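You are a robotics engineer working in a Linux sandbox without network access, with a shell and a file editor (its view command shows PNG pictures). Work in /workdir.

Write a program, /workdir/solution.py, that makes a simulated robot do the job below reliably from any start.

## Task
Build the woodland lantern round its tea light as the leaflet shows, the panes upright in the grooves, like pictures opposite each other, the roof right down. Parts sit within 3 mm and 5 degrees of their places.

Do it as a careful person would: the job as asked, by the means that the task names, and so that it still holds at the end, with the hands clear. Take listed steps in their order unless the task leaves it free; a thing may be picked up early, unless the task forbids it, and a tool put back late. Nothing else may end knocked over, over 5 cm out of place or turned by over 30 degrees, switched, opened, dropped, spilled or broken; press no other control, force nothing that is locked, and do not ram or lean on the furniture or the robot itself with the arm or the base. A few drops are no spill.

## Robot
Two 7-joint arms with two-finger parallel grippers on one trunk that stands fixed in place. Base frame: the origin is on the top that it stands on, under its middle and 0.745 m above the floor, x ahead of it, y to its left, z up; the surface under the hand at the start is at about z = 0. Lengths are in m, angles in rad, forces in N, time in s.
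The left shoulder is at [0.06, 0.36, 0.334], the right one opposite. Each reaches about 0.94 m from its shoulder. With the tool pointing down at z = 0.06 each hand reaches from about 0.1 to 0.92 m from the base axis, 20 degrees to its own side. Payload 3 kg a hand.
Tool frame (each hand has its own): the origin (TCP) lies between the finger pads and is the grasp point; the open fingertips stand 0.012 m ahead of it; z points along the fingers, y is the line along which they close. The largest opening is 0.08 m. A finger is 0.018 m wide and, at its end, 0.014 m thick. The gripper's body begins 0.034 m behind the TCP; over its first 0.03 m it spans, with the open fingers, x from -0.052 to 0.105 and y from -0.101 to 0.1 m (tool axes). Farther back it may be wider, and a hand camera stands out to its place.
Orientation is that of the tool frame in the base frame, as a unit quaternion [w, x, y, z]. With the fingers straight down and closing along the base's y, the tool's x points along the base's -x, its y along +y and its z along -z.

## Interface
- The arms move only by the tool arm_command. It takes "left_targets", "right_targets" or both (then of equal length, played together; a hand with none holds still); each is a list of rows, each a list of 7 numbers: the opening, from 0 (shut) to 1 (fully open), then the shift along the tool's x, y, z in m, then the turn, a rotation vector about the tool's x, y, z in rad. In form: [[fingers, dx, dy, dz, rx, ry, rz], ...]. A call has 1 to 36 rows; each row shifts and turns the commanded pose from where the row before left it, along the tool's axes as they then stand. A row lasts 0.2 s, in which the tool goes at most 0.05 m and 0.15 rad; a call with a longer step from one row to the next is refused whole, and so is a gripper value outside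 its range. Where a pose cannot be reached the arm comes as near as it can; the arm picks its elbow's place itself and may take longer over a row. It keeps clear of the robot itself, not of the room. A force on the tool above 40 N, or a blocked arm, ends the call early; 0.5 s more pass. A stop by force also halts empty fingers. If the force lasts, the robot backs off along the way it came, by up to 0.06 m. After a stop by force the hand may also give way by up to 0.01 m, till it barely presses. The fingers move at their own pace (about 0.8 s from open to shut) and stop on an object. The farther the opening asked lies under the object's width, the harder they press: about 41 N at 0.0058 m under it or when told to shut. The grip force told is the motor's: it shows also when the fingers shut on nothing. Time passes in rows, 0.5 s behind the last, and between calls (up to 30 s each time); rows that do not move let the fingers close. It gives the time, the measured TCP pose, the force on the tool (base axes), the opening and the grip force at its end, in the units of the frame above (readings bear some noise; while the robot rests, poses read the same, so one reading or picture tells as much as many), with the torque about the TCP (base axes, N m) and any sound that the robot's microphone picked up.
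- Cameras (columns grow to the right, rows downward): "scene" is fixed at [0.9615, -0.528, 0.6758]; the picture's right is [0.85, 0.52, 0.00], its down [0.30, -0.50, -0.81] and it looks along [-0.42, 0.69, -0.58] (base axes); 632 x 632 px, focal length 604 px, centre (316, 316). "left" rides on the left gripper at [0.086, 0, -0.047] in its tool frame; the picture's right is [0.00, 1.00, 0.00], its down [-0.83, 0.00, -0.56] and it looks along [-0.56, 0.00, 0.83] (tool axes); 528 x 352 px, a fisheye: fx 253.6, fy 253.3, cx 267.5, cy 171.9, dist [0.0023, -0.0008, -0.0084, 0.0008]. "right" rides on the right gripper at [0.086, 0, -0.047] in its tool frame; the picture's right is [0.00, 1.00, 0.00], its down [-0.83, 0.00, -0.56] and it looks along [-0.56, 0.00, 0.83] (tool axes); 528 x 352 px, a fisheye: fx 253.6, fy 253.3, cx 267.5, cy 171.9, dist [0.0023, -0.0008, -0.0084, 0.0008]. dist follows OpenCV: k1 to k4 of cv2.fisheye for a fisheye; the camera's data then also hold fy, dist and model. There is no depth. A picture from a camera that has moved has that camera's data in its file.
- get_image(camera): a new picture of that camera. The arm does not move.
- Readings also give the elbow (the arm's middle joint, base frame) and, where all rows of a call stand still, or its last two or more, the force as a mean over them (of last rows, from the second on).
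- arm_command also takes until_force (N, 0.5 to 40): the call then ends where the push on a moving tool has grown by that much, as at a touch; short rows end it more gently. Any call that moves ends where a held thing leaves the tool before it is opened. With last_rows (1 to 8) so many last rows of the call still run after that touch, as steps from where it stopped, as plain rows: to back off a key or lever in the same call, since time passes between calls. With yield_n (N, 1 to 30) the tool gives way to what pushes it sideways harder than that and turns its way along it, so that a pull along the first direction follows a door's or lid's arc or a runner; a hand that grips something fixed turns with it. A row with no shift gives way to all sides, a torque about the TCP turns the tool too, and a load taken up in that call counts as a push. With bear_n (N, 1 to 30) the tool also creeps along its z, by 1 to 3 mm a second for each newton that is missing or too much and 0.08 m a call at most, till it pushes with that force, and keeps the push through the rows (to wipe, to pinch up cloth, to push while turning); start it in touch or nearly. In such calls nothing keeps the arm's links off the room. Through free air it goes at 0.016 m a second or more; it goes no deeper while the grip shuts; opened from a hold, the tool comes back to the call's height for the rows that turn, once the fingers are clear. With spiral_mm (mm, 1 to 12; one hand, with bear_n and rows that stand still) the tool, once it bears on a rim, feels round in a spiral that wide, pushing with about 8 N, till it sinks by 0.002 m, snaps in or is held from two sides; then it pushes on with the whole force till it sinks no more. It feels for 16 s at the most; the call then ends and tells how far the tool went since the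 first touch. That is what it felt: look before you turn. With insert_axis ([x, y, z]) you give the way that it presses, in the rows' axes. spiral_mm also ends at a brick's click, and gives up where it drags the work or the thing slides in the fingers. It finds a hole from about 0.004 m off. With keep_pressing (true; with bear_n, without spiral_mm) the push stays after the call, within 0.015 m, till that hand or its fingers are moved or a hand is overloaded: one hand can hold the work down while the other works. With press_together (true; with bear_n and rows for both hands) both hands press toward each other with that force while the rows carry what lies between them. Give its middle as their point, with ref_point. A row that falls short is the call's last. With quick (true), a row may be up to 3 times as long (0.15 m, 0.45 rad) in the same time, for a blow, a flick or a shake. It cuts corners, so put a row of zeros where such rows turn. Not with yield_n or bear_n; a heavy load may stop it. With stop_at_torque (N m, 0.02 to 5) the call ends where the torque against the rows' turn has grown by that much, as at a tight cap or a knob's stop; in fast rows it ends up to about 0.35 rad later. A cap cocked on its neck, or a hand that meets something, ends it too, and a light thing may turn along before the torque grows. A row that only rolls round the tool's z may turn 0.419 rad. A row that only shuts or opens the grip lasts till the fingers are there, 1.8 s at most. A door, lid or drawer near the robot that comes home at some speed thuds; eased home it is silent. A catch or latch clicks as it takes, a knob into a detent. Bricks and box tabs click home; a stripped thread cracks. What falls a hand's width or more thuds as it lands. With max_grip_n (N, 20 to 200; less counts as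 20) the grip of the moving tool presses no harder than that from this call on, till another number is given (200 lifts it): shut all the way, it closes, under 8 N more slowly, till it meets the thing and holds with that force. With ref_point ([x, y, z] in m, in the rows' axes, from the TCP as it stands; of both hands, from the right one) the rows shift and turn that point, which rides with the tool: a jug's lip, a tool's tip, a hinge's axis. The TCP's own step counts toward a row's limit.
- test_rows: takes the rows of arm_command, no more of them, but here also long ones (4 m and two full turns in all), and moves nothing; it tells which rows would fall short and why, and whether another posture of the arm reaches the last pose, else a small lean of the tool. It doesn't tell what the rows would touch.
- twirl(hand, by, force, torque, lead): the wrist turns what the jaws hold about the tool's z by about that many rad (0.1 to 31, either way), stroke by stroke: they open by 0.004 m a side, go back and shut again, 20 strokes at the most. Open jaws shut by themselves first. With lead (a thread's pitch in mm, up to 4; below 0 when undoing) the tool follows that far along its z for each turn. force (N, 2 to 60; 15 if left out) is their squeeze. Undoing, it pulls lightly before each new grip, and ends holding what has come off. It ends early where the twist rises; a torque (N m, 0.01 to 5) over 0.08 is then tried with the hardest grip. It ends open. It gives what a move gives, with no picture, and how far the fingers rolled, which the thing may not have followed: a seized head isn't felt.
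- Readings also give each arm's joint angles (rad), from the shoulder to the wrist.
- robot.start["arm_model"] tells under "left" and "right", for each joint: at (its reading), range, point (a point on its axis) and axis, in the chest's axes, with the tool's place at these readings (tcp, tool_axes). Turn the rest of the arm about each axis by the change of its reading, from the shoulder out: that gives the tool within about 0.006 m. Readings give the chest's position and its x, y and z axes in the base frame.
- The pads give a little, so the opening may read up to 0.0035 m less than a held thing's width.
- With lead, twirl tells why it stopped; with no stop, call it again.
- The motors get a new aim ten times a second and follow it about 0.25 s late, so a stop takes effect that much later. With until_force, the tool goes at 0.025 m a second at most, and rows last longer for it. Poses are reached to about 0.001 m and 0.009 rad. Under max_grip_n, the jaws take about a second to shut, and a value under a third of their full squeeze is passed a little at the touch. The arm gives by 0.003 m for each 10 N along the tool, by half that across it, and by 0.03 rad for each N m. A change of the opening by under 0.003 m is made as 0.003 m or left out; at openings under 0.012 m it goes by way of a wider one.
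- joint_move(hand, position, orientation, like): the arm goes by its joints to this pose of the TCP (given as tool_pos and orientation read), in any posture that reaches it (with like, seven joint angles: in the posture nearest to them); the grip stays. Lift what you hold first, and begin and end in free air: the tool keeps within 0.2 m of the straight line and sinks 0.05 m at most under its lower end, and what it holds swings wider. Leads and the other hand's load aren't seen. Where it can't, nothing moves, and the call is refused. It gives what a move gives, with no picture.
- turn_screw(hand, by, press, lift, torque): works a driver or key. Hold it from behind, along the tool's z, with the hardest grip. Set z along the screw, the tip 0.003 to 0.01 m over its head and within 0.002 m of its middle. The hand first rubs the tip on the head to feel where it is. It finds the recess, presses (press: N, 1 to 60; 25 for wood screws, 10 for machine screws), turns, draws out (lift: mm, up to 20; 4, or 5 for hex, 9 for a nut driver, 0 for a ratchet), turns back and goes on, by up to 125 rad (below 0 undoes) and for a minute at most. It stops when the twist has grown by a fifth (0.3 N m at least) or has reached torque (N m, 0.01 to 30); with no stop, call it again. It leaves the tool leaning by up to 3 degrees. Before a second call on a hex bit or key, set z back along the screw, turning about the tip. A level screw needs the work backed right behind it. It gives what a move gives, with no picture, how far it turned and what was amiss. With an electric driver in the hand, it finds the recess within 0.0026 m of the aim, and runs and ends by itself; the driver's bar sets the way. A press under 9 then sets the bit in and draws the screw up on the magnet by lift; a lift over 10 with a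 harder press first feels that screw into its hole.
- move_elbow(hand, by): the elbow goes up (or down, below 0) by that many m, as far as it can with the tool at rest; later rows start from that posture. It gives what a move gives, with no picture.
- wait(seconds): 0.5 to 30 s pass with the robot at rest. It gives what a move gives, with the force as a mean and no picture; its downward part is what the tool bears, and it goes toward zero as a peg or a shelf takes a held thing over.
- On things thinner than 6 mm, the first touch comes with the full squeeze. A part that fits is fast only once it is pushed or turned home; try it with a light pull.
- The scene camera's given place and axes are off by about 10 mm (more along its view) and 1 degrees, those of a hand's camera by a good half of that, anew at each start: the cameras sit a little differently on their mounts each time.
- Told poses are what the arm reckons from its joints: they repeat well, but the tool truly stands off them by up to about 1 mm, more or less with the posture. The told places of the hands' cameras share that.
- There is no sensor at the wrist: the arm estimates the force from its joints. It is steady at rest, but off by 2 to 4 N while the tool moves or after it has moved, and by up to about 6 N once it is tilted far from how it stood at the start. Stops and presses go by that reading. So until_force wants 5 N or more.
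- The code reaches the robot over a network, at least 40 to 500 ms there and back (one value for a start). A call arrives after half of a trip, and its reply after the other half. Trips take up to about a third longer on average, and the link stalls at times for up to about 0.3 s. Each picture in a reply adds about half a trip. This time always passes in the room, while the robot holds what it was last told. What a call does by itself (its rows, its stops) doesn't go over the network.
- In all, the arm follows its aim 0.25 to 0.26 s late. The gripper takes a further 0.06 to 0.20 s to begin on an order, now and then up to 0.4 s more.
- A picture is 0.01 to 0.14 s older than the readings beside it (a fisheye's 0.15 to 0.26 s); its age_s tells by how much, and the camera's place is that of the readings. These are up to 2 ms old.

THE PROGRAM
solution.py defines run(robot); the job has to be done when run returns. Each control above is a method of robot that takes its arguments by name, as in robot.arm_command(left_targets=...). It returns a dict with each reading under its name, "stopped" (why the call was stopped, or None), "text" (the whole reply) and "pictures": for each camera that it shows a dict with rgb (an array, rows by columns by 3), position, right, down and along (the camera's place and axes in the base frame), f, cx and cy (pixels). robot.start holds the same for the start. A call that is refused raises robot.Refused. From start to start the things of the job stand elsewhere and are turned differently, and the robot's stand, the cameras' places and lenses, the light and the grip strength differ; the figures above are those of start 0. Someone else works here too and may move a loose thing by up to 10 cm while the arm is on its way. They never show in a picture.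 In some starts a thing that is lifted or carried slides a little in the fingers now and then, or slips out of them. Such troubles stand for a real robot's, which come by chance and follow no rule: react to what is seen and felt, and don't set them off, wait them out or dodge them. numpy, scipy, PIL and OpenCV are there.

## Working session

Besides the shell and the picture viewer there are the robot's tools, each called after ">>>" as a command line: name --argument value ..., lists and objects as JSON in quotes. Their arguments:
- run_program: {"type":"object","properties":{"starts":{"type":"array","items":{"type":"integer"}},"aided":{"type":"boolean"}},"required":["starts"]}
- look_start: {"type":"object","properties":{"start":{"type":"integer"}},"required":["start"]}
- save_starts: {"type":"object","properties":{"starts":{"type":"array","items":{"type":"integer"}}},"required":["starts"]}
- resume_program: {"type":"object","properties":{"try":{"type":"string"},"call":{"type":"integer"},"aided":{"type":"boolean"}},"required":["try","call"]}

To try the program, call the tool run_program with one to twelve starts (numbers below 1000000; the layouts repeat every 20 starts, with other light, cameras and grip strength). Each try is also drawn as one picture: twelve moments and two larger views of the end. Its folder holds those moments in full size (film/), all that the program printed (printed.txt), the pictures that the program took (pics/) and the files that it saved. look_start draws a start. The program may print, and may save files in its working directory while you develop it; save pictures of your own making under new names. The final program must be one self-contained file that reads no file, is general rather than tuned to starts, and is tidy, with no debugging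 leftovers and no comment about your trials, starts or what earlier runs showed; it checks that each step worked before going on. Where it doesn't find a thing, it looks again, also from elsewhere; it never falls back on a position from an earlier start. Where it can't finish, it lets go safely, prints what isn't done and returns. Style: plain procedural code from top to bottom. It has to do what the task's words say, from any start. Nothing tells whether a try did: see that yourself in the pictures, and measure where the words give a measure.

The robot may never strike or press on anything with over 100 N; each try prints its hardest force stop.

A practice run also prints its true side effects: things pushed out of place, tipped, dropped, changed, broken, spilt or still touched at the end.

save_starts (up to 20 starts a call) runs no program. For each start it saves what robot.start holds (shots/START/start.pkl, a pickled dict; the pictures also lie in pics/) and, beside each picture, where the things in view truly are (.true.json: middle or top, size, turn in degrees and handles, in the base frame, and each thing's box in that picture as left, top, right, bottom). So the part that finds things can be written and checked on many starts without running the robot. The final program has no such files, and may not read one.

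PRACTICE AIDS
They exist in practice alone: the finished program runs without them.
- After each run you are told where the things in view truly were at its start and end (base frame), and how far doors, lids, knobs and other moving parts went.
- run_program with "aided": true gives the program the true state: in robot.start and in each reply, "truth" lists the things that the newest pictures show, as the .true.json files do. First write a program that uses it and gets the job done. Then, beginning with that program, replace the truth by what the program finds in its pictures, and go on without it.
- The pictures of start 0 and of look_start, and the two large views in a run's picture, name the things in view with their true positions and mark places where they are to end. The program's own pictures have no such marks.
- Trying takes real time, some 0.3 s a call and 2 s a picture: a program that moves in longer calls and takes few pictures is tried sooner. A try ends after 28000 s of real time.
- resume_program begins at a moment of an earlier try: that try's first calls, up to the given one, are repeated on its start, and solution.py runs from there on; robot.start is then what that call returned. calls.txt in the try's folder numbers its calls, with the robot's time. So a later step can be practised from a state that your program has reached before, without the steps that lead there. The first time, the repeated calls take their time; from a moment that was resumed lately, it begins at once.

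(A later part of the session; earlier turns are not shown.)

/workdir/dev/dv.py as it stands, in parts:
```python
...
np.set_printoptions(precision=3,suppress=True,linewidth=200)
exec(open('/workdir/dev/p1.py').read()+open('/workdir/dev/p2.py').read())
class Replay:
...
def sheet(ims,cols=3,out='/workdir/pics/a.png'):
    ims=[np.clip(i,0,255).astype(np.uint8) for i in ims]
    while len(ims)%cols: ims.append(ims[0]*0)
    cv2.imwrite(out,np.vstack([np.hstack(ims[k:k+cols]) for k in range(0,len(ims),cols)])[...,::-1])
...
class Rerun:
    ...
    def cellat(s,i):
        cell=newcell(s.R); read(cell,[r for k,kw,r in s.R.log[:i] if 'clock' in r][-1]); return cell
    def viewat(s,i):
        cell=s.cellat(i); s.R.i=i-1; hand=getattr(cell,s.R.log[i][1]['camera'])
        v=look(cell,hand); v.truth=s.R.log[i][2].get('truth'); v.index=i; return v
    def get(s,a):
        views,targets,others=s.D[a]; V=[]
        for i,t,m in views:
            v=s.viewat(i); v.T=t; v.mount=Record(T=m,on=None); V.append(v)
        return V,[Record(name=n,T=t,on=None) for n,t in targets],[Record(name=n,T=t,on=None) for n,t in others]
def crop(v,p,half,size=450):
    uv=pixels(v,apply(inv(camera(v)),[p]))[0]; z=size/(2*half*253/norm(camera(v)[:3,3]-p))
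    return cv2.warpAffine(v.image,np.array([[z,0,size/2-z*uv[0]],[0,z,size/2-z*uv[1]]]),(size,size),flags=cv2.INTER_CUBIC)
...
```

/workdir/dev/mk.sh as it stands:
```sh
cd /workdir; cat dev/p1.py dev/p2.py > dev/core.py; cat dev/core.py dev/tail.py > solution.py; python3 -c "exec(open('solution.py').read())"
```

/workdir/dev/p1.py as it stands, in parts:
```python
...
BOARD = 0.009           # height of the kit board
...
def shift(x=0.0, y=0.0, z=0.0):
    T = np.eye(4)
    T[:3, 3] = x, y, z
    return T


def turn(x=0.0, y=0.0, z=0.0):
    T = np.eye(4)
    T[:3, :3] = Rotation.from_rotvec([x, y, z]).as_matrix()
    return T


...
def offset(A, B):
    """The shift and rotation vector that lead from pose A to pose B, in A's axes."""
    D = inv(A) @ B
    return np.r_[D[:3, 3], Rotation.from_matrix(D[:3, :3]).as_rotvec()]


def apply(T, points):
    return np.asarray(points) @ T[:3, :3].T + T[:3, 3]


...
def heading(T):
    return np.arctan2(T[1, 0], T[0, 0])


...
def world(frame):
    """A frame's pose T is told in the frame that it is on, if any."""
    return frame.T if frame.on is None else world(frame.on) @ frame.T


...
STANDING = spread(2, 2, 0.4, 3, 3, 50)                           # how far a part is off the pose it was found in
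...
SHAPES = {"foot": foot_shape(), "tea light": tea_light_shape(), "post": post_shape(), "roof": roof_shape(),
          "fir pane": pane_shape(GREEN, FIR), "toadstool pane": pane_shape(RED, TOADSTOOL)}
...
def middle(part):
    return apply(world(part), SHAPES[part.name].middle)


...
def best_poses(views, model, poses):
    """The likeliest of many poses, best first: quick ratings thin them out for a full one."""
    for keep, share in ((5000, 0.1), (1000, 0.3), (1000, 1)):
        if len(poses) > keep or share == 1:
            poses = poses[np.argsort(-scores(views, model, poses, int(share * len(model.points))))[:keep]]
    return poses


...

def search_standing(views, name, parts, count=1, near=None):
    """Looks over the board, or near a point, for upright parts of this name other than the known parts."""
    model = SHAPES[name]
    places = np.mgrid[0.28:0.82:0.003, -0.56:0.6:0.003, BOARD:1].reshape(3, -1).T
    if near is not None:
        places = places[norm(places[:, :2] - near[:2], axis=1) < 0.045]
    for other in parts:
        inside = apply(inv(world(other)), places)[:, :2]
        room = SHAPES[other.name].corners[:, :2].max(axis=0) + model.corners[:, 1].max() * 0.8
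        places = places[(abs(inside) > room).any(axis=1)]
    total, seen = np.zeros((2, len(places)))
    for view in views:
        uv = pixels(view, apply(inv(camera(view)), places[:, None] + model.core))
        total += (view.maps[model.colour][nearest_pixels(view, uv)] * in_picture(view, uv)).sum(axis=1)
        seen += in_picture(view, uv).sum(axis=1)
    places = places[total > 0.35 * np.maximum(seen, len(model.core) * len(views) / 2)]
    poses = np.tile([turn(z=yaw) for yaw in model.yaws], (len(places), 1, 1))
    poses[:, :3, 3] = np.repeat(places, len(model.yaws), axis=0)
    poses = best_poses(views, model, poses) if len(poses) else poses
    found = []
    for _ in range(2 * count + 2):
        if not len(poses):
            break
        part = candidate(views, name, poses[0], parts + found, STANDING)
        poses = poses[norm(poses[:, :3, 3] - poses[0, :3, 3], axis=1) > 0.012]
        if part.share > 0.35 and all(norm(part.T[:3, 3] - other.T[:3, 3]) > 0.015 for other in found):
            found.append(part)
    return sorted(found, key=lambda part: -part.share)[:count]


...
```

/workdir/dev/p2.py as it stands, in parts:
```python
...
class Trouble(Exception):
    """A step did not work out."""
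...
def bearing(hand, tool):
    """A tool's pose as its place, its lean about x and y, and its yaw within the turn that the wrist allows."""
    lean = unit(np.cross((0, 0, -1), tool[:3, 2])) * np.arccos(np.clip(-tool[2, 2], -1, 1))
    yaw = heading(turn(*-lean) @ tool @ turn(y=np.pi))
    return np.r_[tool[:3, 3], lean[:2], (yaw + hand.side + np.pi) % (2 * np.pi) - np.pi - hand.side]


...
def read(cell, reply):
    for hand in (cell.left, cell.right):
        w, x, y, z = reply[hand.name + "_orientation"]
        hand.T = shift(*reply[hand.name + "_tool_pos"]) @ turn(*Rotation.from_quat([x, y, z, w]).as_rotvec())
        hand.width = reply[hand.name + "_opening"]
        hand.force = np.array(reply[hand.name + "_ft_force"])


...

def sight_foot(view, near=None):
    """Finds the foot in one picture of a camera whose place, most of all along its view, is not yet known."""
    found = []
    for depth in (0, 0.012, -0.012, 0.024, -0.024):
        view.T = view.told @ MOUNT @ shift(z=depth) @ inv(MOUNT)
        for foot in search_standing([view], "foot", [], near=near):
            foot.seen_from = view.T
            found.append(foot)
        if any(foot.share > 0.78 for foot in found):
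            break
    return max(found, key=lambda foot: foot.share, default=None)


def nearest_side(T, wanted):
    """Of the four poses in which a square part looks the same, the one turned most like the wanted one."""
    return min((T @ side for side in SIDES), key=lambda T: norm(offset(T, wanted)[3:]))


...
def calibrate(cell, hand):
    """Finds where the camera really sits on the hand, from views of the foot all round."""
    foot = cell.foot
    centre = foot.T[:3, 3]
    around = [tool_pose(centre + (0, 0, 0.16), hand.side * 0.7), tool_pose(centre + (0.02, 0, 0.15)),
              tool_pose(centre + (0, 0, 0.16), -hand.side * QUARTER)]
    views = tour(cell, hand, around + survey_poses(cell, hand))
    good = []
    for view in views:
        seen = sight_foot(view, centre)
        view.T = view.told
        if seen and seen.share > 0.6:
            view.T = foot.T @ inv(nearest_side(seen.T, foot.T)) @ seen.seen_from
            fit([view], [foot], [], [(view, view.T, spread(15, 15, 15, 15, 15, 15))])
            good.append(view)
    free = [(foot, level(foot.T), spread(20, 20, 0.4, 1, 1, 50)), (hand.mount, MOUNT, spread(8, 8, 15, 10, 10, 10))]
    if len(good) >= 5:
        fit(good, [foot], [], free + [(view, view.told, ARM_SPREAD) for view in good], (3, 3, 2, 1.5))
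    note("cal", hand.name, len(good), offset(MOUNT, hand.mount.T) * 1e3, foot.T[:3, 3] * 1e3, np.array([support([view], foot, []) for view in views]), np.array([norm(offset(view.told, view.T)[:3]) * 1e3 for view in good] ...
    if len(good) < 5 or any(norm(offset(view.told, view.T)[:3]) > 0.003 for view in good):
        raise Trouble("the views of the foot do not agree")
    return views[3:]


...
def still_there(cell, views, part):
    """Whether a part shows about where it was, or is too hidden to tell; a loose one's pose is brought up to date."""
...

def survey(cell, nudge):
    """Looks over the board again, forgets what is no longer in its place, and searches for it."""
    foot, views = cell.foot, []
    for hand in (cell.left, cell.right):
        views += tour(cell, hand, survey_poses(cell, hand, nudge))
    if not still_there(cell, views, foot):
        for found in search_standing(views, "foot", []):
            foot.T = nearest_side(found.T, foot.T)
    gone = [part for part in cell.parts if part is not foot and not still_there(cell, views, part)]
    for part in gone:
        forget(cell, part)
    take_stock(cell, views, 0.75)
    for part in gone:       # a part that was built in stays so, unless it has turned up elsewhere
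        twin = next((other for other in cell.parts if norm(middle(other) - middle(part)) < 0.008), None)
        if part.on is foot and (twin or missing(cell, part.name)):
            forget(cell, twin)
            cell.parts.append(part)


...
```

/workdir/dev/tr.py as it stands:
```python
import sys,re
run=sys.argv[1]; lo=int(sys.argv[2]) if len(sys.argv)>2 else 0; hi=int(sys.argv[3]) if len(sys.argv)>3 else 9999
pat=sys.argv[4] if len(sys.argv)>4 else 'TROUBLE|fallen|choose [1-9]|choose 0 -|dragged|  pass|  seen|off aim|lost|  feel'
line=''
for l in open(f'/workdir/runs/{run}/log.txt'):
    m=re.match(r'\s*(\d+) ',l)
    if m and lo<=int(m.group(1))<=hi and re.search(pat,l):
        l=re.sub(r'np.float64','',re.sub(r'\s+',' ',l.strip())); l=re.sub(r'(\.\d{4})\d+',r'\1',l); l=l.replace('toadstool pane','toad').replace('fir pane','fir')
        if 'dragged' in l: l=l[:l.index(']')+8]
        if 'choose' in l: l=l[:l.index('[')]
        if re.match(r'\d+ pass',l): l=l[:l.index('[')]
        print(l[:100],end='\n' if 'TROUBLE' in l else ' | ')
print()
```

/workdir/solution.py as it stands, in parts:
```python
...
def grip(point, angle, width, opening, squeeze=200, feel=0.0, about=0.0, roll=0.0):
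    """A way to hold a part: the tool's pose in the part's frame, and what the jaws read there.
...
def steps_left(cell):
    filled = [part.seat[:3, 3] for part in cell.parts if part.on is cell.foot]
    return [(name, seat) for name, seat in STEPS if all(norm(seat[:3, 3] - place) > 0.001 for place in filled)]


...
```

```bash
cd /workdir && python3 - <<'E'
s=open('dev/p1.py').read()
def rep(a,b):
    global s
    assert s.count(a)==1,(s.count(a),a)
    s=s.replace(a,b)
a=s.index('def search_standing('); b=s.index('    total, seen = np.zeros((2, len(places)))')
s=s[:a]+'''def free_places(model, parts, near=(0.55, 0.0), radius=np.inf):
    """Places on the board, within a radius of a point, where a part could stand beside the known parts."""
    places = np.mgrid[0.28:0.82:0.003, -0.56:0.6:0.003, BOARD:1].reshape(3, -1).T
    places = places[norm(places[:, :2] - near[:2], axis=1) < radius]
    for other in parts:
        inside = apply(inv(world(other)), places)[:, :2]
        room = SHAPES[other.name].corners[:, :2].max(axis=0) + model.corners[:, 1].max() * 0.8
        places = places[(abs(inside) > room).any(axis=1)]
    return places


def upright_poses(views, model, places):
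    """The likeliest poses of a part that stands at one of these places, best first."""
    poses = np.tile([turn(z=yaw) for yaw in model.yaws], (len(places), 1, 1))
    poses[:, :3, 3] = np.repeat(places, len(model.yaws), axis=0)
    return best_poses(views, model, poses) if len(poses) else poses


def search_standing(views, name, parts, count=1, **region):
    """Looks over the board, where their colour shows, for upright parts of this name other than the known parts."""
    model = SHAPES[name]
    places = free_places(model, parts, **region)
'''+s[b:]
rep('''    places = places[total > 0.35 * np.maximum(seen, len(model.core) * len(views) / 2)]
    poses = np.tile([turn(z=yaw) for yaw in model.yaws], (len(places), 1, 1))
    poses[:, :3, 3] = np.repeat(places, len(model.yaws), axis=0)
    poses = best_poses(views, model, poses) if len(poses) else poses
''','''    poses = upright_poses(views, model, places[total > 0.35 * np.maximum(seen, len(model.core) * len(views) / 2)])
''')
open('dev/p1.py','w').write(s)
s=open('dev/p2.py').read()
rep("def sight_foot(view, near=None):","def sight_foot(view, **region):")
rep('''"foot", [], near=near):''','''"foot", [], **region):''')
rep("seen = sight_foot(view, centre)","seen = sight_foot(view, near=centre, radius=0.045)")
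rep('''        for found in search_standing(views, "foot", []):
            foot.T = nearest_side(found.T, foot.T)
''','''        refind_foot(cell, views)
''')
rep('''def survey(cell, nudge):''','''def refind_foot(cell, views):
    """Searches round its old place for a foot that has been moved, with all that is built on it."""
    foot, old = cell.foot, cell.foot.T
    roofs = [part for part in cell.parts if part.name == "roof" and part.on is None]
    places = free_places(SHAPES["foot"], roofs, old[:2, 3], 0.12)
    foot.T = nearest_side(upright_poses(views, SHAPES["foot"], places)[0], old)
    note("  refound", offset(old, foot.T) * 1e3)
    if not still_there(cell, views, foot):
        foot.T = old
        raise Trouble("the foot was not found")


def survey(cell, nudge):''')
open('dev/p2.py','w').write(s)
E
cat > dev/t12.py <<'E'
exec(open('/workdir/dev/dv.py').read())
def note(*a,**k): print(*a)
for run in sys.argv[1:]:
    X=Rerun(run); L=open(f'/workdir/runs/{run}/log.txt').read().splitlines()
    idx=[int(l.split()[0]) for l in L if ' stock ' in l][1:]
    for a in idx[-1:]+idx[:1]:
        g=max(k for k in X.D if k<a and len(X.D[k][0])==2 and X.D[k][1][0][0]=='foot'); V0,T,O=X.get(g)
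        mounts={X.R.log[v.index][1]['camera']:v.mount for v in V0}
        ids=[i for i in range(a) if X.R.log[i][0]=='get_image'][-8:]; V=[X.viewat(i) for i in ids]
        for v in V: v.mount=mounts[X.R.log[v.index][1]['camera']]
        foot=T[0]; foot.loose=STANDING; parts=[foot]
        for p in T[2:]+O:
            if norm(p.T[:2,3]-foot.T[:2,3])<.06: p.T=inv(foot.T)@p.T; p.on=foot
            parts.append(p)
        tr=[t for v in V for t in v.truth if 'foot' in t['name']][0]
        foot.T=shift(.05,-.06)@foot.T@turn(z=.2); cell=Record(foot=foot,parts=parts); t=time.time()
        print(run,a,sum(p.on is foot for p in parts),'built; still?',still_there(cell,V,foot))
        try: refind_foot(cell,V)
        except Trouble as e: print('TROUBLE')
        print('  err',(foot.T[:2,3]-tr['centre'][:2])*1e3,np.degrees(heading(foot.T)),tr['yaw'],round(time.time()-t))
E
python3 dev/t12.py 020_start74 020_start75 020_start72 020_start69 2>&1 | tail -60
```

```text
  kept? foot 294 0.03
020_start74 817 7 built; still? False
  refound [ -52.188   50.41    -0.536    0.579   -0.023 -230.268]
  kept? foot 343 0.77
  err [0.218 0.277] -21.740991782225283 68.0 7
  kept? foot 569 0.04
020_start74 94 0 built; still? False
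  refound [ -31.452   74.648    0.265    1.042    0.114 -273.022]
  kept? foot 605 0.89
  err [0.058 0.682] 0.07297080784430615 90.0 7
  kept? foot 250 0.08
020_start75 708 7 built; still? False
  refound [ -18.433   48.121   -1.268   -0.422    0.419 -227.606]
  kept? foot 284 0.89
  err [-0.46  -0.787] 1.8331289052155966 92.0 7
Traceback (most recent call last):
  File "/workdir/dev/t12.py", line 7, in <module>
    g=max(k for k in X.D if k<a and len(X.D[k][0])==2 and X.D[k][1][0][0]=='foot'); V0,T,O=X.get(g)
ValueError: max() iterable argument is empty
```

```bash
cd /workdir && cat > dev/exp5.py <<'E'

_set_in = set_in
_state = {'done': set()}
def set_in(cell, hand, part, seat):
    if 'rng' not in _state:
        _state['rng'] = np.random.default_rng(int(cell.robot.start['pictures']['left']['rgb'].sum()))
    k = len(steps_left(cell)); rng = _state['rng']
    if part.name.endswith('pane') and k not in _state['done']:
        _state['done'].add(k)
        if rng.random() < (0.25 if k == 5 else 0.7): DROP.append((rng.random() * 0.9, part.grip.width))
    _set_in(cell, hand, part, seat)
E
sh dev/mk.sh && cat dev/exp5.py >> solution.py
```

```text
(no output)
```

>>> run_program --starts '[78,79,80,81,82,83]' --aided true

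```text
start 78: the program ran to its end; ended at 1672 s after 624 calls; force stops 0; side effects: none; picture: runs/022_start78/film.png
truly, at the start (base frame, m): electric tea light middle [0.565, 0.091, 0.028], turned 168.0 degrees; grooved post middle [0.36, 0.146, 0.059], turned 90.0 degrees; grooved post middle [0.36, 0.192, 0.059], turned 90.0 degrees; grooved post middle [0.36, 0.238, 0.059], turned 90.0 degrees; grooved post middle [0.36, 0.284, 0.059], turned 90.0 degrees; fir pane middle [0.365, -0.165, 0.05], turned 90.0 degrees; toadstool pane middle [0.365, -0.27, 0.05], turned 90.0 degrees; toadstool pane middle [0.46, -0.165, 0.05], turned 90.0 degrees; fir pane middle [0.46, -0.27, 0.05], turned 90.0 degrees; lantern roof middle [0.544, 0.325, 0.036], turned 55.0 degrees; lantern foot middle [0.44, 0.0, 0.019], turned 90.0 degrees; lantern kit board middle [0.475, 0.0, 0.012], turned 90.0 degrees
truly, at the end (base frame, m): electric tea light middle [0.441, -0.001, 0.041], turned 170.0 degrees; grooved post middle [0.4, -0.041, 0.065], turned -179.0 degrees; grooved post middle [0.4, 0.039, 0.065], turned 180.0 degrees; grooved post middle [0.481, -0.04, 0.065], turned -180.0 degrees; grooved post middle [0.48, 0.04, 0.065], turned 90.0 degrees; fir pane middle [0.4, -0.001, 0.07], turned 90.0 degrees; toadstool pane middle [0.365, -0.27, 0.05], turned 90.0 degrees; toadstool pane middle [0.456, -0.165, 0.05], turned 90.0 degrees; fir pane middle [0.458, -0.163, 0.06], turned -90.0 degrees; lantern roof middle [0.544, 0.325, 0.036], turned 55.0 degrees; lantern foot middle [0.44, 0.0, 0.019], turned 90.0 degrees; lantern kit board middle [0.475, 0.0, 0.012], turned 90.0 degrees
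618 TROUBLE the grip missed it
Stopped: the grip missed it. Not built in: fir pane, toadstool pane, toadstool pane, roof.
 calls 624 cpu 397

start 79: the program ran to its end; ended at 647 s after 385 calls; force stops 0; side effects: none; picture: runs/022_start79/film.png
truly, at the start (base frame, m): electric tea light middle [0.661, 0.185, 0.028], turned 146.0 degrees; grooved post middle [0.46, 0.146, 0.059], turned 90.0 degrees; grooved post middle [0.46, 0.192, 0.059], turned 90.0 degrees; grooved post middle [0.46, 0.238, 0.059], turned 90.0 degrees; grooved post middle [0.46, 0.284, 0.059], turned 90.0 degrees; fir pane middle [0.465, -0.165, 0.05], turned 90.0 degrees; toadstool pane middle [0.465, -0.27, 0.05], turned 90.0 degrees; toadstool pane middle [0.56, -0.165, 0.05], turned 90.0 degrees; fir pane middle [0.56, -0.27, 0.05], turned 90.0 degrees; lantern roof middle [0.569, 0.325, 0.036], turned -89.0 degrees; lantern foot middle [0.54, 0.0, 0.019], turned 90.0 degrees; lantern kit board middle [0.575, 0.0, 0.012], turned 90.0 degrees
truly, at the end (base frame, m): grooved post middle [0.5, -0.04, 0.065], turned -179.0 degrees; grooved post middle [0.499, 0.04, 0.065], turned -179.0 degrees; grooved post middle [0.58, -0.039, 0.065], turned -179.0 degrees; grooved post middle [0.579, 0.041, 0.065], turned 91.0 degrees; fir pane middle [0.499, 0.0, 0.07], turned 91.0 degrees; toadstool pane middle [0.54, -0.039, 0.07], turned 1.0 degrees; fir pane middle [0.579, 0.001, 0.07], turned 91.0 degrees; lantern roof middle [0.54, 0.001, 0.135], turned -89.0 degrees; lantern leaflet middle [0.298, -0.02, 0.133], turned 89.0 degrees; lantern foot middle [0.54, 0.001, 0.019], turned 91.0 degrees; lantern kit board middle [0.575, 0.0, 0.012], turned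 90.0 degrees
382   gauge [1. 1. 0.81 0.46] seat [0. 0. -0.1 -5.6 3.3 0.3]
384 done
 calls 384 cpu 139

start 80: the program ran to its end; ended at 1194 s after 581 calls; force stops 0; side effects: none; picture: runs/022_start80/film.png
truly, at the start (base frame, m): electric tea light middle [0.667, 0.159, 0.028], turned 166.0 degrees; grooved post middle [0.41, 0.196, 0.059], turned 90.0 degrees; grooved post middle [0.41, 0.242, 0.059], turned 90.0 degrees; grooved post middle [0.41, 0.288, 0.059], turned 90.0 degrees; grooved post middle [0.41, 0.334, 0.059], turned 90.0 degrees; fir pane middle [0.415, -0.115, 0.05], turned 90.0 degrees; toadstool pane middle [0.415, -0.22, 0.05], turned 90.0 degrees; toadstool pane middle [0.51, -0.115, 0.05], turned 90.0 degrees; fir pane middle [0.51, -0.22, 0.05], turned 90.0 degrees; lantern roof middle [0.555, 0.374, 0.036], turned 161.0 degrees; lantern foot middle [0.49, 0.05, 0.019], turned 90.0 degrees; lantern kit board middle [0.525, 0.05, 0.012], turned 90.0 degrees; lantern leaflet middle [0.231, 0.014, 0.133], turned 87.0 degrees
truly, at the end (base frame, m): electric tea light middle [0.492, 0.05, 0.041], turned 166.0 degrees; grooved post middle [0.452, 0.01, 0.065], turned -179.0 degrees; grooved post middle [0.451, 0.09, 0.065], turned -179.0 degrees; grooved post middle [0.532, 0.011, 0.065], turned -179.0 degrees; grooved post middle [0.531, 0.091, 0.065], turned 91.0 degrees; fir pane middle [0.452, 0.051, 0.07], turned 91.0 degrees; toadstool pane middle [0.415, -0.22, 0.05], turned 90.0 degrees; toadstool pane middle [0.543, -0.013, 0.044], turned -35.0 degrees; fir pane middle [0.531, 0.052, 0.07], turned 91.0 degrees; lantern roof middle [0.555, 0.374, 0.036], turned 161.0 degrees; lantern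 foot middle [0.491, 0.051, 0.019], turned 91.0 degrees; lantern kit board middle [0.525, 0.05, 0.012], turned 90.0 degrees; lantern leaflet middle [0.231, 0.014, 0.133], turned 87.0 degrees
574 TROUBLE there is no room to grip it
Stopped: there is no room to grip it. Not built in: toadstool pane, toadstool pane, roof.
 calls 580 cpu 360

start 81: the program ran to its end; ended at 1274 s after 522 calls; force stops 0; side effects: none; picture: runs/022_start81/film.png
truly, at the start (base frame, m): electric tea light middle [0.61, 0.152, 0.028], turned -55.0 degrees; grooved post middle [0.41, 0.196, 0.059], turned 90.0 degrees; grooved post middle [0.41, 0.242, 0.059], turned 90.0 degrees; grooved post middle [0.41, 0.288, 0.059], turned 90.0 degrees; grooved post middle [0.41, 0.334, 0.059], turned 90.0 degrees; fir pane middle [0.415, -0.115, 0.05], turned 90.0 degrees; toadstool pane middle [0.415, -0.22, 0.05], turned 90.0 degrees; toadstool pane middle [0.51, -0.115, 0.05], turned 90.0 degrees; fir pane middle [0.51, -0.22, 0.05], turned 90.0 degrees; lantern roof middle [0.569, 0.382, 0.036], turned 71.0 degrees; lantern foot middle [0.49, 0.05, 0.019], turned 90.0 degrees; lantern kit board middle [0.525, 0.05, 0.012], turned 90.0 degrees; lantern leaflet middle [0.238, 0.039, 0.133], turned 85.0 degrees
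truly, at the end (base frame, m): electric tea light middle [0.491, 0.049, 0.041], turned -57.0 degrees; grooved post middle [0.45, 0.009, 0.065], turned 180.0 degrees; grooved post middle [0.451, 0.089, 0.065], turned 179.0 degrees; grooved post middle [0.53, 0.008, 0.065], turned -180.0 degrees; grooved post middle [0.531, 0.088, 0.065], turned 90.0 degrees; fir pane middle [0.424, 0.007, 0.045], turned -24.0 degrees; toadstool pane middle [0.415, -0.22, 0.05], turned 90.0 degrees; toadstool pane middle [0.51, -0.115, 0.05], turned 90.0 degrees; fir pane middle [0.51, -0.22, 0.05], turned 90.0 degrees; lantern roof middle [0.569, 0.382, 0.036], turned 71.0 degrees; lantern foot middle [0.49, 0.049, 0.019], turned 90.0 degrees; lantern kit board middle [0.525, 0.05, 0.012], turned 90.0 degrees; lantern leaflet middle [0.238, 0.039, 0.133], turned 85.0 degrees
516 TROUBLE there is no room to grip it
Stopped: there is no room to grip it. Not built in: fir pane, fir pane, toadstool pane, toadstool pane, roof.
 calls 522 cpu 334

start 82: the program ran to its end; ended at 933 s after 514 calls; force stops 0; side effects: none; picture: runs/022_start82/film.png
truly, at the start (base frame, m): electric tea light middle [0.696, 0.191, 0.028], turned -111.0 degrees; grooved post middle [0.46, 0.196, 0.059], turned 90.0 degrees; grooved post middle [0.46, 0.242, 0.059], turned 90.0 degrees; grooved post middle [0.46, 0.288, 0.059], turned 90.0 degrees; grooved post middle [0.46, 0.334, 0.059], turned 90.0 degrees; fir pane middle [0.465, -0.115, 0.05], turned 90.0 degrees; toadstool pane middle [0.465, -0.22, 0.05], turned 90.0 degrees; toadstool pane middle [0.56, -0.115, 0.05], turned 90.0 degrees; fir pane middle [0.56, -0.22, 0.05], turned 90.0 degrees; lantern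 roof middle [0.631, 0.346, 0.036], turned 98.0 degrees; lantern leaflet middle [0.294, 0.081, 0.133], turned 88.0 degrees; lantern foot middle [0.54, 0.05, 0.019], turned 90.0 degrees; lantern kit board middle [0.575, 0.05, 0.012], turned 90.0 degrees
truly, at the end (base frame, m): electric tea light middle [0.545, 0.047, 0.041], turned -111.0 degrees; grooved post middle [0.506, 0.006, 0.065], turned -179.0 degrees; grooved post middle [0.504, 0.086, 0.065], turned -178.0 degrees; grooved post middle [0.586, 0.008, 0.065], turned -178.0 degrees; grooved post middle [0.584, 0.088, 0.065], turned 92.0 degrees; fir pane middle [0.505, 0.046, 0.07], turned 92.0 degrees; toadstool pane middle [0.47, -0.22, 0.05], turned 90.0 degrees; toadstool pane middle [0.547, 0.007, 0.07], turned 1.0 degrees; fir pane middle [0.585, 0.048, 0.07], turned -88.0 degrees; lantern roof middle [0.632, 0.347, 0.036], turned 98.0 degrees; lantern foot middle [0.545, 0.047, 0.019], turned 92.0 degrees; lantern kit board middle [0.578, 0.05, 0.012], turned 90.0 degrees; lantern leaflet middle [0.294, 0.081, 0.133], turned 88.0 degrees
Stopped: the arm fell short. Not built in: toadstool pane, roof.
514   off aim left [-98.2 -321.2 140.9 3. -204. -9.8] [-0.8 -0.5 -0.7]
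 calls 514 cpu 282

start 83: the program ran to its end; ended at 1331 s after 519 calls; force stops 0; side effects: none; picture: runs/022_start83/film.png
truly, at the start (base frame, m): electric tea light middle [0.578, 0.217, 0.028], turned 100.0 degrees; grooved post middle [0.36, 0.196, 0.059], turned 90.0 degrees; grooved post middle [0.36, 0.242, 0.059], turned 90.0 degrees; grooved post middle [0.36, 0.288, 0.059], turned 90.0 degrees; grooved post middle [0.36, 0.334, 0.059], turned 90.0 degrees; fir pane middle [0.365, -0.115, 0.05], turned 90.0 degrees; toadstool pane middle [0.365, -0.22, 0.05], turned 90.0 degrees; toadstool pane middle [0.46, -0.115, 0.05], turned 90.0 degrees; fir pane middle [0.46, -0.22, 0.05], turned 90.0 degrees; lantern roof middle [0.45, 0.328, 0.036], turned -77.0 degrees; lantern foot middle [0.44, 0.05, 0.019], turned 90.0 degrees; lantern kit board middle [0.475, 0.05, 0.012], turned 90.0 degrees; lantern leaflet middle [0.189, -0.027, 0.133], turned 95.0 degrees
truly, at the end (base frame, m): electric tea light middle [0.441, 0.05, 0.041], turned 99.0 degrees; grooved post middle [0.311, 0.103, 0.015], turned 152.0 degrees; grooved post middle [0.4, 0.01, 0.065], turned 180.0 degrees; grooved post middle [0.4, 0.09, 0.065], turned 90.0 degrees; grooved post middle [0.48, 0.01, 0.065], turned 90.0 degrees; fir pane middle [0.365, -0.115, 0.05], turned 90.0 degrees; toadstool pane middle [0.365, -0.22, 0.05], turned 90.0 degrees; toadstool pane middle [0.46, -0.115, 0.05], turned 90.0 degrees; fir pane middle [0.46, -0.22, 0.05], turned 90.0 degrees; lantern roof middle [0.45, 0.328, 0.036], turned -77.0 degrees; lantern foot middle [0.44, 0.05, 0.019], turned 90.0 degrees; lantern kit board middle [0.475, 0.05, 0.012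], turned 90.0 degrees; lantern leaflet middle [0.189, -0.027, 0.133], turned 95.0 degrees
514 TROUBLE there is no room to grip it
Stopped: there is no room to grip it. Not built in: post, fir pane, fir pane, toadstool pane, toadstool pane, roof.
 calls 520 cpu 385
```

```bash
cd /workdir && for s in 78 80 81 82 83; do echo == $s; python3 dev/tr.py 022_start$s 0 9999 'TROUBLE|fallen|choose [1-9]|choose 0 -|dragged|  pass|  seen|off aim|lost|  feel|injected|refound|  grip 0.0[^0-9]|  grip 0.0[4-8]' | cut -c1-260 | head -9; done
```

```text
== 78
213 NOTE injected drop 10 14 | 213 off aim right [0.27 -0.8 0.05 0. 0. 0.89] [-0.6 -1.5 1.9] | 213 TROUBLE injected drop
235 fallen fir 0.71 [461.4 -164.4 59. ] tilt 169 | 235 fallen toad 0.66 [455.5 -165. 53.9] tilt 7 | 235 choose 2 2.1  | 240 TROUBLE the grip missed it
262 fallen fir 0.85 [458.6 -165.1 58.9] tilt 173 | 262 fallen toad 0.62 [829.6 -557.8 131.1] tilt 87 | 262 choose 1 43.7  | 267 TROUBLE the grip missed it
289 fallen fir 0.7 [458.4 -164.8 59.4] tilt 174 | 289 choose 1 43.7  | 294 TROUBLE the grip missed it
316 fallen fir 0.69 [458.3 -165. 59.5] tilt 174 | 316 choose 1 44.2  | 321 TROUBLE the grip missed it
343 fallen fir 0.67 [457.9 -165.3 59.1] tilt 174 | 343 choose 1 43.7  | 348 TROUBLE the grip missed it
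370 fallen fir 0.85 [457.6 -165. 58.7] tilt 174 | 370 choose 1 43.6  | 375 TROUBLE the grip missed it
397 fallen fir 0.67 [458.2 -164.9 58.9] tilt 174 | 397 choose 1 43.4  | 402 TROUBLE the grip missed it
424 fallen fir 0.66 [458.3 -164.8 58.9] tilt 174 | 424 choose 1 43.5  | 429 TROUBLE the grip missed it
== 80
211 NOTE injected drop 2 14 | 211 off aim right [-0.1 -0.5 -0.6 -1.2 -0.6 2.7] [-0.2 1.8 -0.4] | 211 TROUBLE injected drop
233 fallen fir 0.65 [514.1 -219.9 50.8] tilt 6 | 266 NOTE injected drop 7 18 | 266 off aim right [-0.2 0.7 -0.1 -1. -0.8 -7.3] [0.4 0.5 -1.3] | 266 TROUBLE injected drop
288 fallen toad 0.92 [543.5 -12.6 43.9] tilt 90 | 288 TROUBLE there is no room to grip it
310 fallen toad 0.89 [544.1 -12.9 43.1] tilt 90 | 310 TROUBLE there is no room to grip it
332 fallen toad 0.87 [543.6 -12.6 44.4] tilt 90 | 332 TROUBLE there is no room to grip it
354 fallen toad 0.88 [543.8 -12.6 44.6] tilt 90 | 354 TROUBLE there is no room to grip it
376 fallen toad 0.91 [543.6 -12. 43.9] tilt 90 | 376 TROUBLE there is no room to grip it
398 fallen toad 0.9 [543.1 -12.3 43.2] tilt 90 | 398 TROUBLE there is no room to grip it
420 fallen toad 0.88 [543.2 -13.3 43.4] tilt 91 | 420 TROUBLE there is no room to grip it
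== 81
186 NOTE injected drop 4 11 | 186 off aim right [0. 0.1 0.5 -4.9 3. 2.6] [0.2 -2.3 -0.1] | 186 TROUBLE injected drop
208 fallen fir 0.77 [423.5 7. 44.9] tilt 89 | 208 TROUBLE there is no room to grip it
230 fallen fir 0.73 [423.7 7. 45.9] tilt 89 | 230 TROUBLE there is no room to grip it
252 fallen fir 0.8 [423.5 7.5 46. ] tilt 89 | 252 TROUBLE there is no room to grip it
274 fallen fir 0.77 [423.7 7. 45.9] tilt 90 | 274 TROUBLE there is no room to grip it
296 fallen fir 0.77 [423.9 6. 45.5] tilt 90 | 296 TROUBLE there is no room to grip it
318 fallen fir 0.75 [423.5 7.4 45.6] tilt 89 | 318 TROUBLE there is no room to grip it
340 fallen fir 0.8 [423.2 7.1 45.6] tilt 90 | 340 TROUBLE there is no room to grip it
362 fallen fir 0.76 [423.7 6.6 46. ] tilt 90 | 362 TROUBLE there is no room to grip it
== 82
205 NOTE injected drop 9 14 | 205 off aim right [-0.3 -0.3 0.5 2.7 -3. 4.5] [-0.5 -1. 0.6] | 205 TROUBLE injected drop
227 fallen fir 0.83 [567.2 -133.3 45.5] tilt 90 | 227 choose 8 1.0  | 229 TROUBLE it is not where it was seen
251 fallen fir 0.69 [566.5 -132.7 43.3] tilt 90 | 251 fallen toad 0.75 [559.5 -115.5 48.7] tilt 2 | 251 choose 8 1.5  | 253 TROUBLE it is not where it was seen
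275 fallen fir 0.45 [567.4 -133.9 44. ] tilt 90 | 275 fallen toad 0.44 [560.5 -116.6 49. ] tilt 6 | 275 TROUBLE it was not found
297 fallen fir 0.46 [567.6 -133.3 44.4] tilt 90 | 297 fallen toad 0.58 [559.9 -115.4 50. ] tilt 1 | 297 choose 8 1.0  | 302 TROUBLE the grip missed it
324 fallen fir 0.55 [566.6 -122.5 43.8] tilt 90 | 324 fallen toad 0.82 [559.4 -117. 49.3] tilt 8 | 324 choose 8 2.2  | 329 TROUBLE the grip missed it
351 fallen fir 0.91 [545.9 -123.9 21.4] tilt 90 | 351 fallen toad 0.75 [526.8 -115.4 15.9] tilt 100 | 351 choose 33 0.4  | 356 feel True [-0.1 -0.8 -0.3 1.9 -0.5 5.4] [-0.8 -1.3 1.4] | 357 grip 0.071 [0. -0.9 -0.3 1.9 -0.5 5.4] [-0.6 -1.3 0.6] | 358 pass 0.008
487 off aim left [-98.2 -321.2 140.9 3. -204. -9.8] [-0.8 -0.5 -0.8] | 487 TROUBLE the arm fell short
490 off aim left [-98.2 -321.2 140.9 3. -204. -9.8] [-0.8 -0.5 -0.7] | 490 TROUBLE the arm fell short
== 83
67 off aim left [0.1 -0.3 -0.2 -6.8 0.1 -1.1] [-1.4 2.3 2. ] | 67 TROUBLE stopped in row 10 (left hand): the held thing left the tool; the commanded pose is now th
89 fallen post 0.51 [309.1 101.4 17.5] tilt 83 | 125 off aim left [0.8 -0.8 0.4 -2. -1.9 1. ] [0. 0.9 1.2] | 125 TROUBLE stopped in row 15 (left hand): the held thing left the tool; the commanded pose is now t
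155 off aim left [0. 0.1 -0. -3.4 -2.1 -3.7] [-1.2 2.5 1.1] | 155 TROUBLE stopped in row 4 (left hand): the held thing left the tool; the commanded pose is now th
177 fallen post 0.6 [462.7 182.6 16.1] tilt 90 | 177 choose 3 8.5  | 182 feel False [-1. 0.3 3.3 -2.4 -0.7 0.8] [-0.2 0. 4.2] | 184 pass 0.0274  | 189 seen [(0.76), (0.85)] 0.0273 | 250 TROUBLE there is no room to grip it
272 fallen post 0.57 [309.6 101.6 16.5] tilt 85 | 272 TROUBLE there is no room to grip it
294 fallen post 0.58 [308.9 100.2 16.5] tilt 96 | 294 TROUBLE there is no room to grip it
316 fallen post 0.62 [309.9 103.2 14.8] tilt 82 | 316 TROUBLE there is no room to grip it
338 fallen post 0.61 [309.1 101.7 18. ] tilt 84 | 338 TROUBLE there is no room to grip it
360 fallen post 0.49 [308.4 103.9 17.8] tilt 83 | 360 TROUBLE there is no room to grip it
```

```bash
cd /workdir && cat > /tmp/q.py <<'E'
exec(open('/workdir/dev/dv.py').read())
ims=[]
for s,n in ((78,'fir'),(80,'toad'),(81,'fir'),(83,'post')):
    X=Rerun(f'022_start{s}'); a=[k for k in sorted(X.D) if len(X.D[k][0])==4][-1]; V,T,O=X.get(a); p=middle(T[0])
    for v in V[:3]: ims.append(crop(v,p,.1,330))
sheet(ims,3)
E
python3 /tmp/q.py
```

```text
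(no output)
```

View /workdir/pics/a.png

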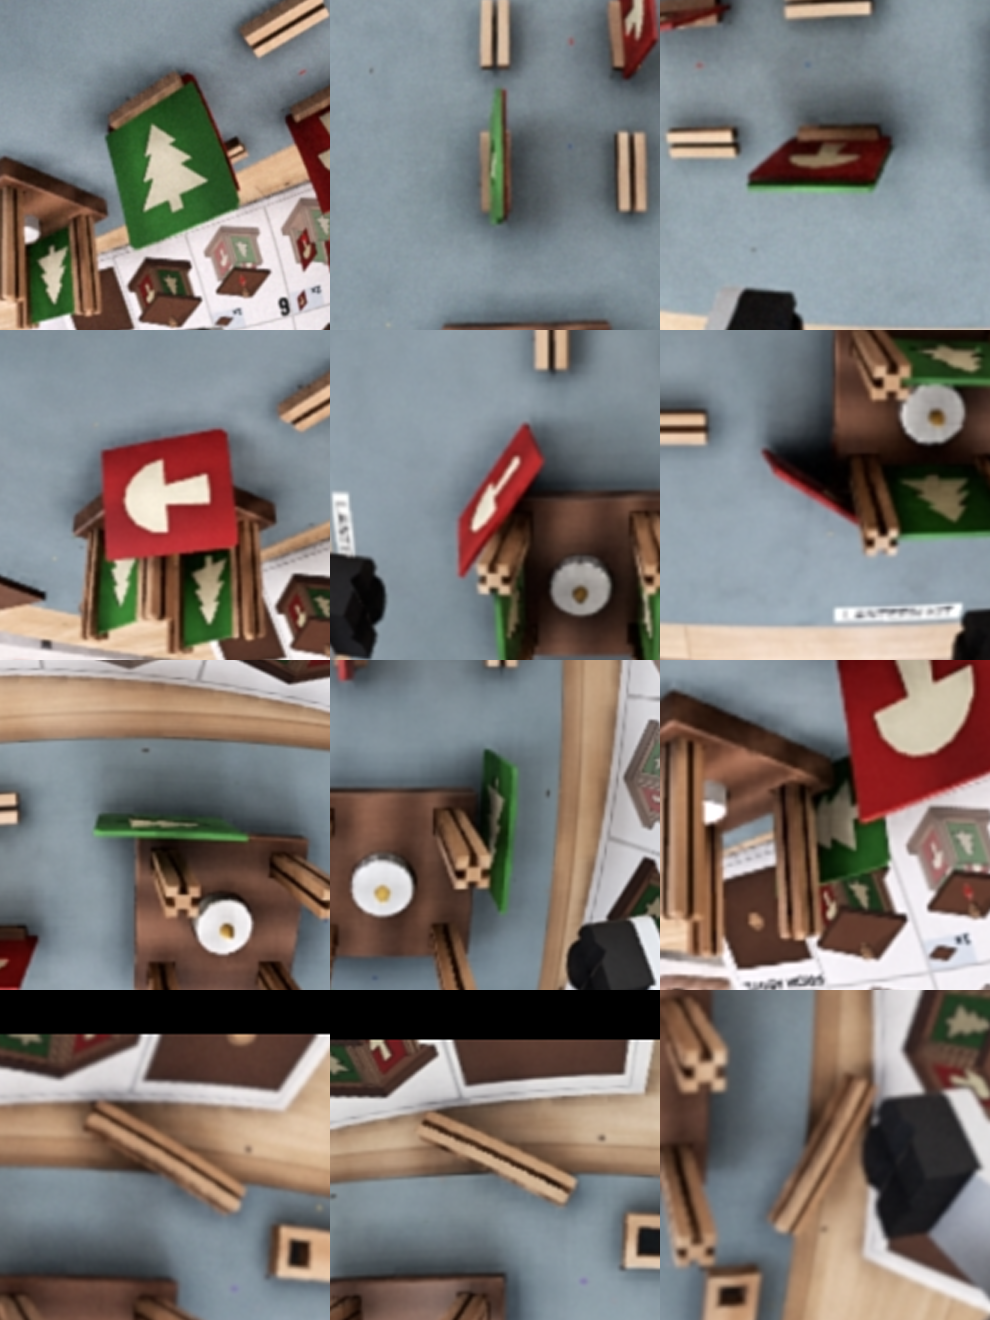

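```bash
cd /workdir && python3 dev/tr.py 022_start82 350 490 'TROUBLE|fallen|choose|dragged|  pass|  seen|off aim|lost|injected|refound|pane (left|right)|press' | cut -c1-900; cat > /tmp/q.py <<'E'
exec(open('/workdir/dev/dv.py').read())
X=Rerun('022_start82'); L=X.R.log
prev=None
for i in range(355,492):
    k,kw,r=L[i]
    if k=='arm_command' and 'left_targets' in kw and (len(kw['left_targets'])>6 or i>480):
        c=X.cellat(i+1); print(i,len(kw['left_targets']),bearing(c.left,c.left.T),np.array(r['left_joint angles']),r['stopped'])
print(L[487][2]['text'][:900])
print([j['range'] for j in X.R.start['arm_model']['left']['joints']] if 'joints' in X.R.start['arm_model']['left'] else X.R.start['arm_model']['left'])
E
python3 /tmp/q.py
```

```text
351 fallen fir 0.91 [545.9 -123.9 21.4] tilt 90 | 351 fallen toad 0.75 [526.8 -115.4 15.9] tilt 100 | 351 fir right | 351 choose 33 0.4  | 358 pass 0.0083  | 363 seen [(0.77), (0.98)] 0.0081 | 386 press True -0.2 | 390 toad right | 390 choose 10 10.1  | 398 pass 0.0083  | 403 seen [(0.79), (0.91)] 0.0066 | 413 off aim left [-7.3 2.2 0.2 50. 0.3 -5.7] [1.2 1.1 -0.8] | 484 off aim left [-4.4 2.8 -60.5 27.4 -50.4 6.4] [-0.3 0.8 -0.8] | 484 TROUBLE the arm fell short
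487 off aim left [-98.2 -321.2 140.9 3. -204. -9.8] [-0.8 -0.5 -0.8] | 487 TROUBLE the arm fell short
490 off aim left [-98.2 -321.2 140.9 3. -204. -9.8] [-0.8 -0.5 -0.7] | 490 TROUBLE the arm fell short

359 11 [ 0.664  0.161  0.309 -0.789  0.002  0.   ] [ 0.995  0.433 -0.995  1.864  1.218  1.33  -0.469] None
371 18 [ 0.582  0.048  0.209 -0.    -0.    -1.559] [ 1.079  0.377 -0.576  1.967  0.265  0.871 -1.196] None
380 21 [ 0.583  0.047  0.095  0.017  0.    -1.559] [ 1.004  0.593 -0.473  1.97   0.394  0.679 -1.271] None
385 8 [ 0.584  0.049  0.123  0.004 -0.001 -1.559] [ 1.023  0.536 -0.504  1.983  0.379  0.717 -1.271] stopped in row 8 (left hand): the force on the tool changed by as much as was asked; the commanded pose now lies on the row's line, as far along as the tool got
390 17 [ 0.478  0.328  0.31  -0.003  0.198  0.006] [ 0.841 -0.33  -0.726  2.361 -0.194  1.237  0.251] None
399 12 [ 0.664  0.185  0.278 -1.045 -0.005  0.009] [ 0.745  0.466 -0.819  1.904  1.412  1.463 -0.658] None
412 12 [ 0.551  0.012  0.209 -0.05  -0.     0.016] [ 0.103  0.332  0.529  2.025 -0.173  0.806  0.738] None
481 21 [ 0.548  0.007  0.096 -0.002 -0.004  0.01 ] [-0.077  0.668  0.724  1.986 -0.663  0.733  1.065] None
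482 1 [ 0.548  0.007  0.096 -0.002 -0.004  0.01 ] [-0.077  0.67   0.724  1.986 -0.663  0.733  1.065] None
483 3 [ 0.548  0.007  0.136 -0.002 -0.004  0.01 ] [-0.136  0.602  0.803  1.995 -0.609  0.794  1.031] None
484 1 [ 0.548  0.007  0.136 -0.002 -0.004  0.01 ] [-0.136  0.602  0.801  1.995 -0.607  0.794  1.031] None
485 2 [ 0.548  0.007  0.152 -0.002 -0.004  0.01 ] [-0.155  0.571  0.826  1.997 -0.576  0.819  1.011] None
486 14 [ 0.548  0.007  0.152 -0.002 -0.004  0.01 ] [-0.155  0.571  0.826  1.997 -0.576  0.819  1.011] None
487 1 [ 0.548  0.007  0.152 -0.002 -0.004  0.01 ] [-0.155  0.571  0.826  1.997 -0.576  0.819  1.011] None
488 2 [ 0.548  0.007  0.152 -0.002 -0.004  0.01 ] [-0.155  0.571  0.826  1.997 -0.576  0.819  1.011] None
489 14 [ 0.548  0.007  0.152 -0.002 -0.004  0.01 ] [-0.155  0.571  0.826  1.997 -0.576  0.819  1.011] None
490 1 [ 0.548  0.007  0.152 -0.002 -0.004  0.01 ] [-0.155  0.571  0.826  1.997 -0.576  0.819  1.011] None
491 2 [ 0.548  0.007  0.152 -0.002 -0.004  0.01 ] [-0.155  0.571  0.826  1.997 -0.576  0.819  1.011] None
clock: 911.7
left_tool_pos: [0.5482, 0.0073, 0.1524]
left_orientation: [0.002, -0.005, 1.0, -0.001]
left_ft_force: [-0.8, -0.5, -0.8]
left_mean force: [-0.8, -0.53, -0.81]
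left_ft_torque: [0.08, -0.13, -0.21]
left_opening: 0.0797
left_grasp_force: 0.1
left_joint angles: [-0.155, 0.571, 0.826, 1.997, -0.576, 0.819, 1.011]
left_elbow: [0.2852, 0.334, 0.5701]
right_tool_pos: [0.6724, -0.1199, 0.1801]
right_orientation: [-0.118, 0.862, -0.429, -0.242]
right_ft_force: [0.4, -0.2, -0.4]
right_mean force: [0.43, -0.14, -0.35]
right_ft_torque: [0.15, 0.13, -0.12]
right_opening: 0.08
right_grasp_force: 0.1
right_joint angles: [1.103, 1.421, -1.564, 1.489, 1.719, 2.04, -2.531]
right_elbow: [0.2739, -0.1179, 0.3799]
left joints allow a turn about the tool's z of: [0.175, -1.047]
chest position: [-0.0002, -0.0001, 0.334]
chest axes: [[1.0, 0.0, 0.0], [0.0, 1.0, 0.0], [0.0, 0.0, 1.0]]
{'at': [0.14748, -0.26616, 0.12776, 2.39128, 0.03962, 1.01561, 0.25028], 'range': [[-2.86234, 2.86234], [-1.72788, 1.72788], [-2.86234, 2.86234], [0.10472, 3.03687], [-2.86234, 2.86234], [-0.57596, 3.12414], [-3.64774, 2.07694]], 'point': [[0.06, 0.36, 0.0], [0.06, 0.36, 0.0], [-0.0222, 0.3722, 0.3049], [0.0543, 0.3502, 0.3264], [0.4117, 0.2556, 0.1938], [0.4117, 0.2556, 0.1938], [0.4969, 0.2338, 0.0867]], 'axis': [[0.0, 0.0, -1.0], [0.147, 0.9891, 0.0], [0.2602, -0.0387, -0.9648], [0.2674, 0.963, 0.0335], [-0.823, 0.2102, 0.5278], [0.2474, 0.9689, 0.0], [0.0008, -0.0002, 1.0]], 'slides': [False, False, False, False, False, False, False], 'tcp': [0.4968, 0.2339, -0.0133], 'tool_axes': [[-1.0, -0.0003, 0.0008], [-0.0003, 1.0, 0.0002], [-0.0008, 0.0002, -1.0]]}
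```

```bash
cd /workdir && cat > /tmp/q.py <<'E'
exec(open('/workdir/dev/dv.py').read())
X=Rerun('022_start82'); L=X.R.log
for i in (412,413,484,485,486):
    k,kw,r=L[i]
    if k!='arm_command': print(i,k); continue
    print(i,np.array(list(kw.values())[0])[:2],[l for l in r['text'].splitlines() if not re.match('left_|right_|chest|clock',l)] if (re:=__import__('re')) else 0, r['left_elbow'],r['right_elbow'],r['right_tool_pos'])
print(list(L[486][2].keys()))
E
python3 /tmp/q.py; sed -n '/^412/,/^484/p' runs/022_start82/log.txt | cut -c1-150 | awk 'NR<14 || NR>48'; ls runs/022_start82/film
```

```text
412 [[ 0.     0.     0.     0.    -0.    -0.    -0.   ]
 [ 0.     0.012 -0.003  0.005 -0.103 -0.    -0.002]] ['left hand out of reach, approached as far as the arm can: row 11 (row 11: the arm would meet the other arm; short by 0.007 m and 0.052 rad)', "left joints allow a turn about the tool's z of: [4.887, 0.0]"] [0.2249, 0.3008, 0.61] [0.2739, -0.1179, 0.3799] [0.6724, -0.1201, 0.18]
413 get_image
484 [[ 0.388  0.     0.     0.     0.    -0.    -0.   ]] ["left joints allow a turn about the tool's z of: [4.887, -1.222]"] [0.2921, 0.3321, 0.5619] [0.2739, -0.1179, 0.3799] [0.6724, -0.1199, 0.1801]
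485 [[ 0.388  0.    -0.    -0.015  0.    -0.    -0.   ]
 [ 0.388 -0.     0.    -0.015  0.    -0.    -0.   ]] ['left hand out of reach, approached as far as the arm can: row 2 (row 2: the arm would meet the other arm; short by 0.013 m and 0.0 rad)', "left joints allow a turn about the tool's z of: [0.175, -1.047]"] [0.2838, 0.3342, 0.57] [0.2739, -0.1179, 0.3799] [0.6724, -0.12, 0.1801]
486 [[ 1.    -0.    -0.    -0.012 -0.     0.     0.   ]
 [ 1.     0.005  0.027 -0.012 -0.     0.017  0.001]] ['left hand out of reach, approached as far as the arm can: row 1 (row 1: the arm would meet the other arm; short by 0.012 m and 0.0 rad)', "left joints allow a turn about the tool's z of: [0.175, -1.047]"] [0.2852, 0.334, 0.5701] [0.2739, -0.1179, 0.3799] [0.6724, -0.1199, 0.1801]
['stopped', 'text', 'clock', 'left_tool_pos', 'left_orientation', 'left_ft_force', 'left_ft_torque', 'left_opening', 'left_grasp_force', 'left_joint angles', 'left_elbow', 'left hand out of reach, approached as far as the arm can', 'right_tool_pos', 'right_orientation', 'right_ft_force', 'right_ft_torque', 'right_opening', 'right_grasp_force', 'right_joint angles', 'right_elbow', "left joints allow a turn about the tool's z of", 'chest position', 'chest axes', 'truth', 'pictures']
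00_0s.png
01_26s.png
02_58s.png
03_118s.png
04_147s.png
05_185s.png
06_234s.png
07_299s.png
08_387s.png
09_613s.png
10_784s.png
11_933s.png
```

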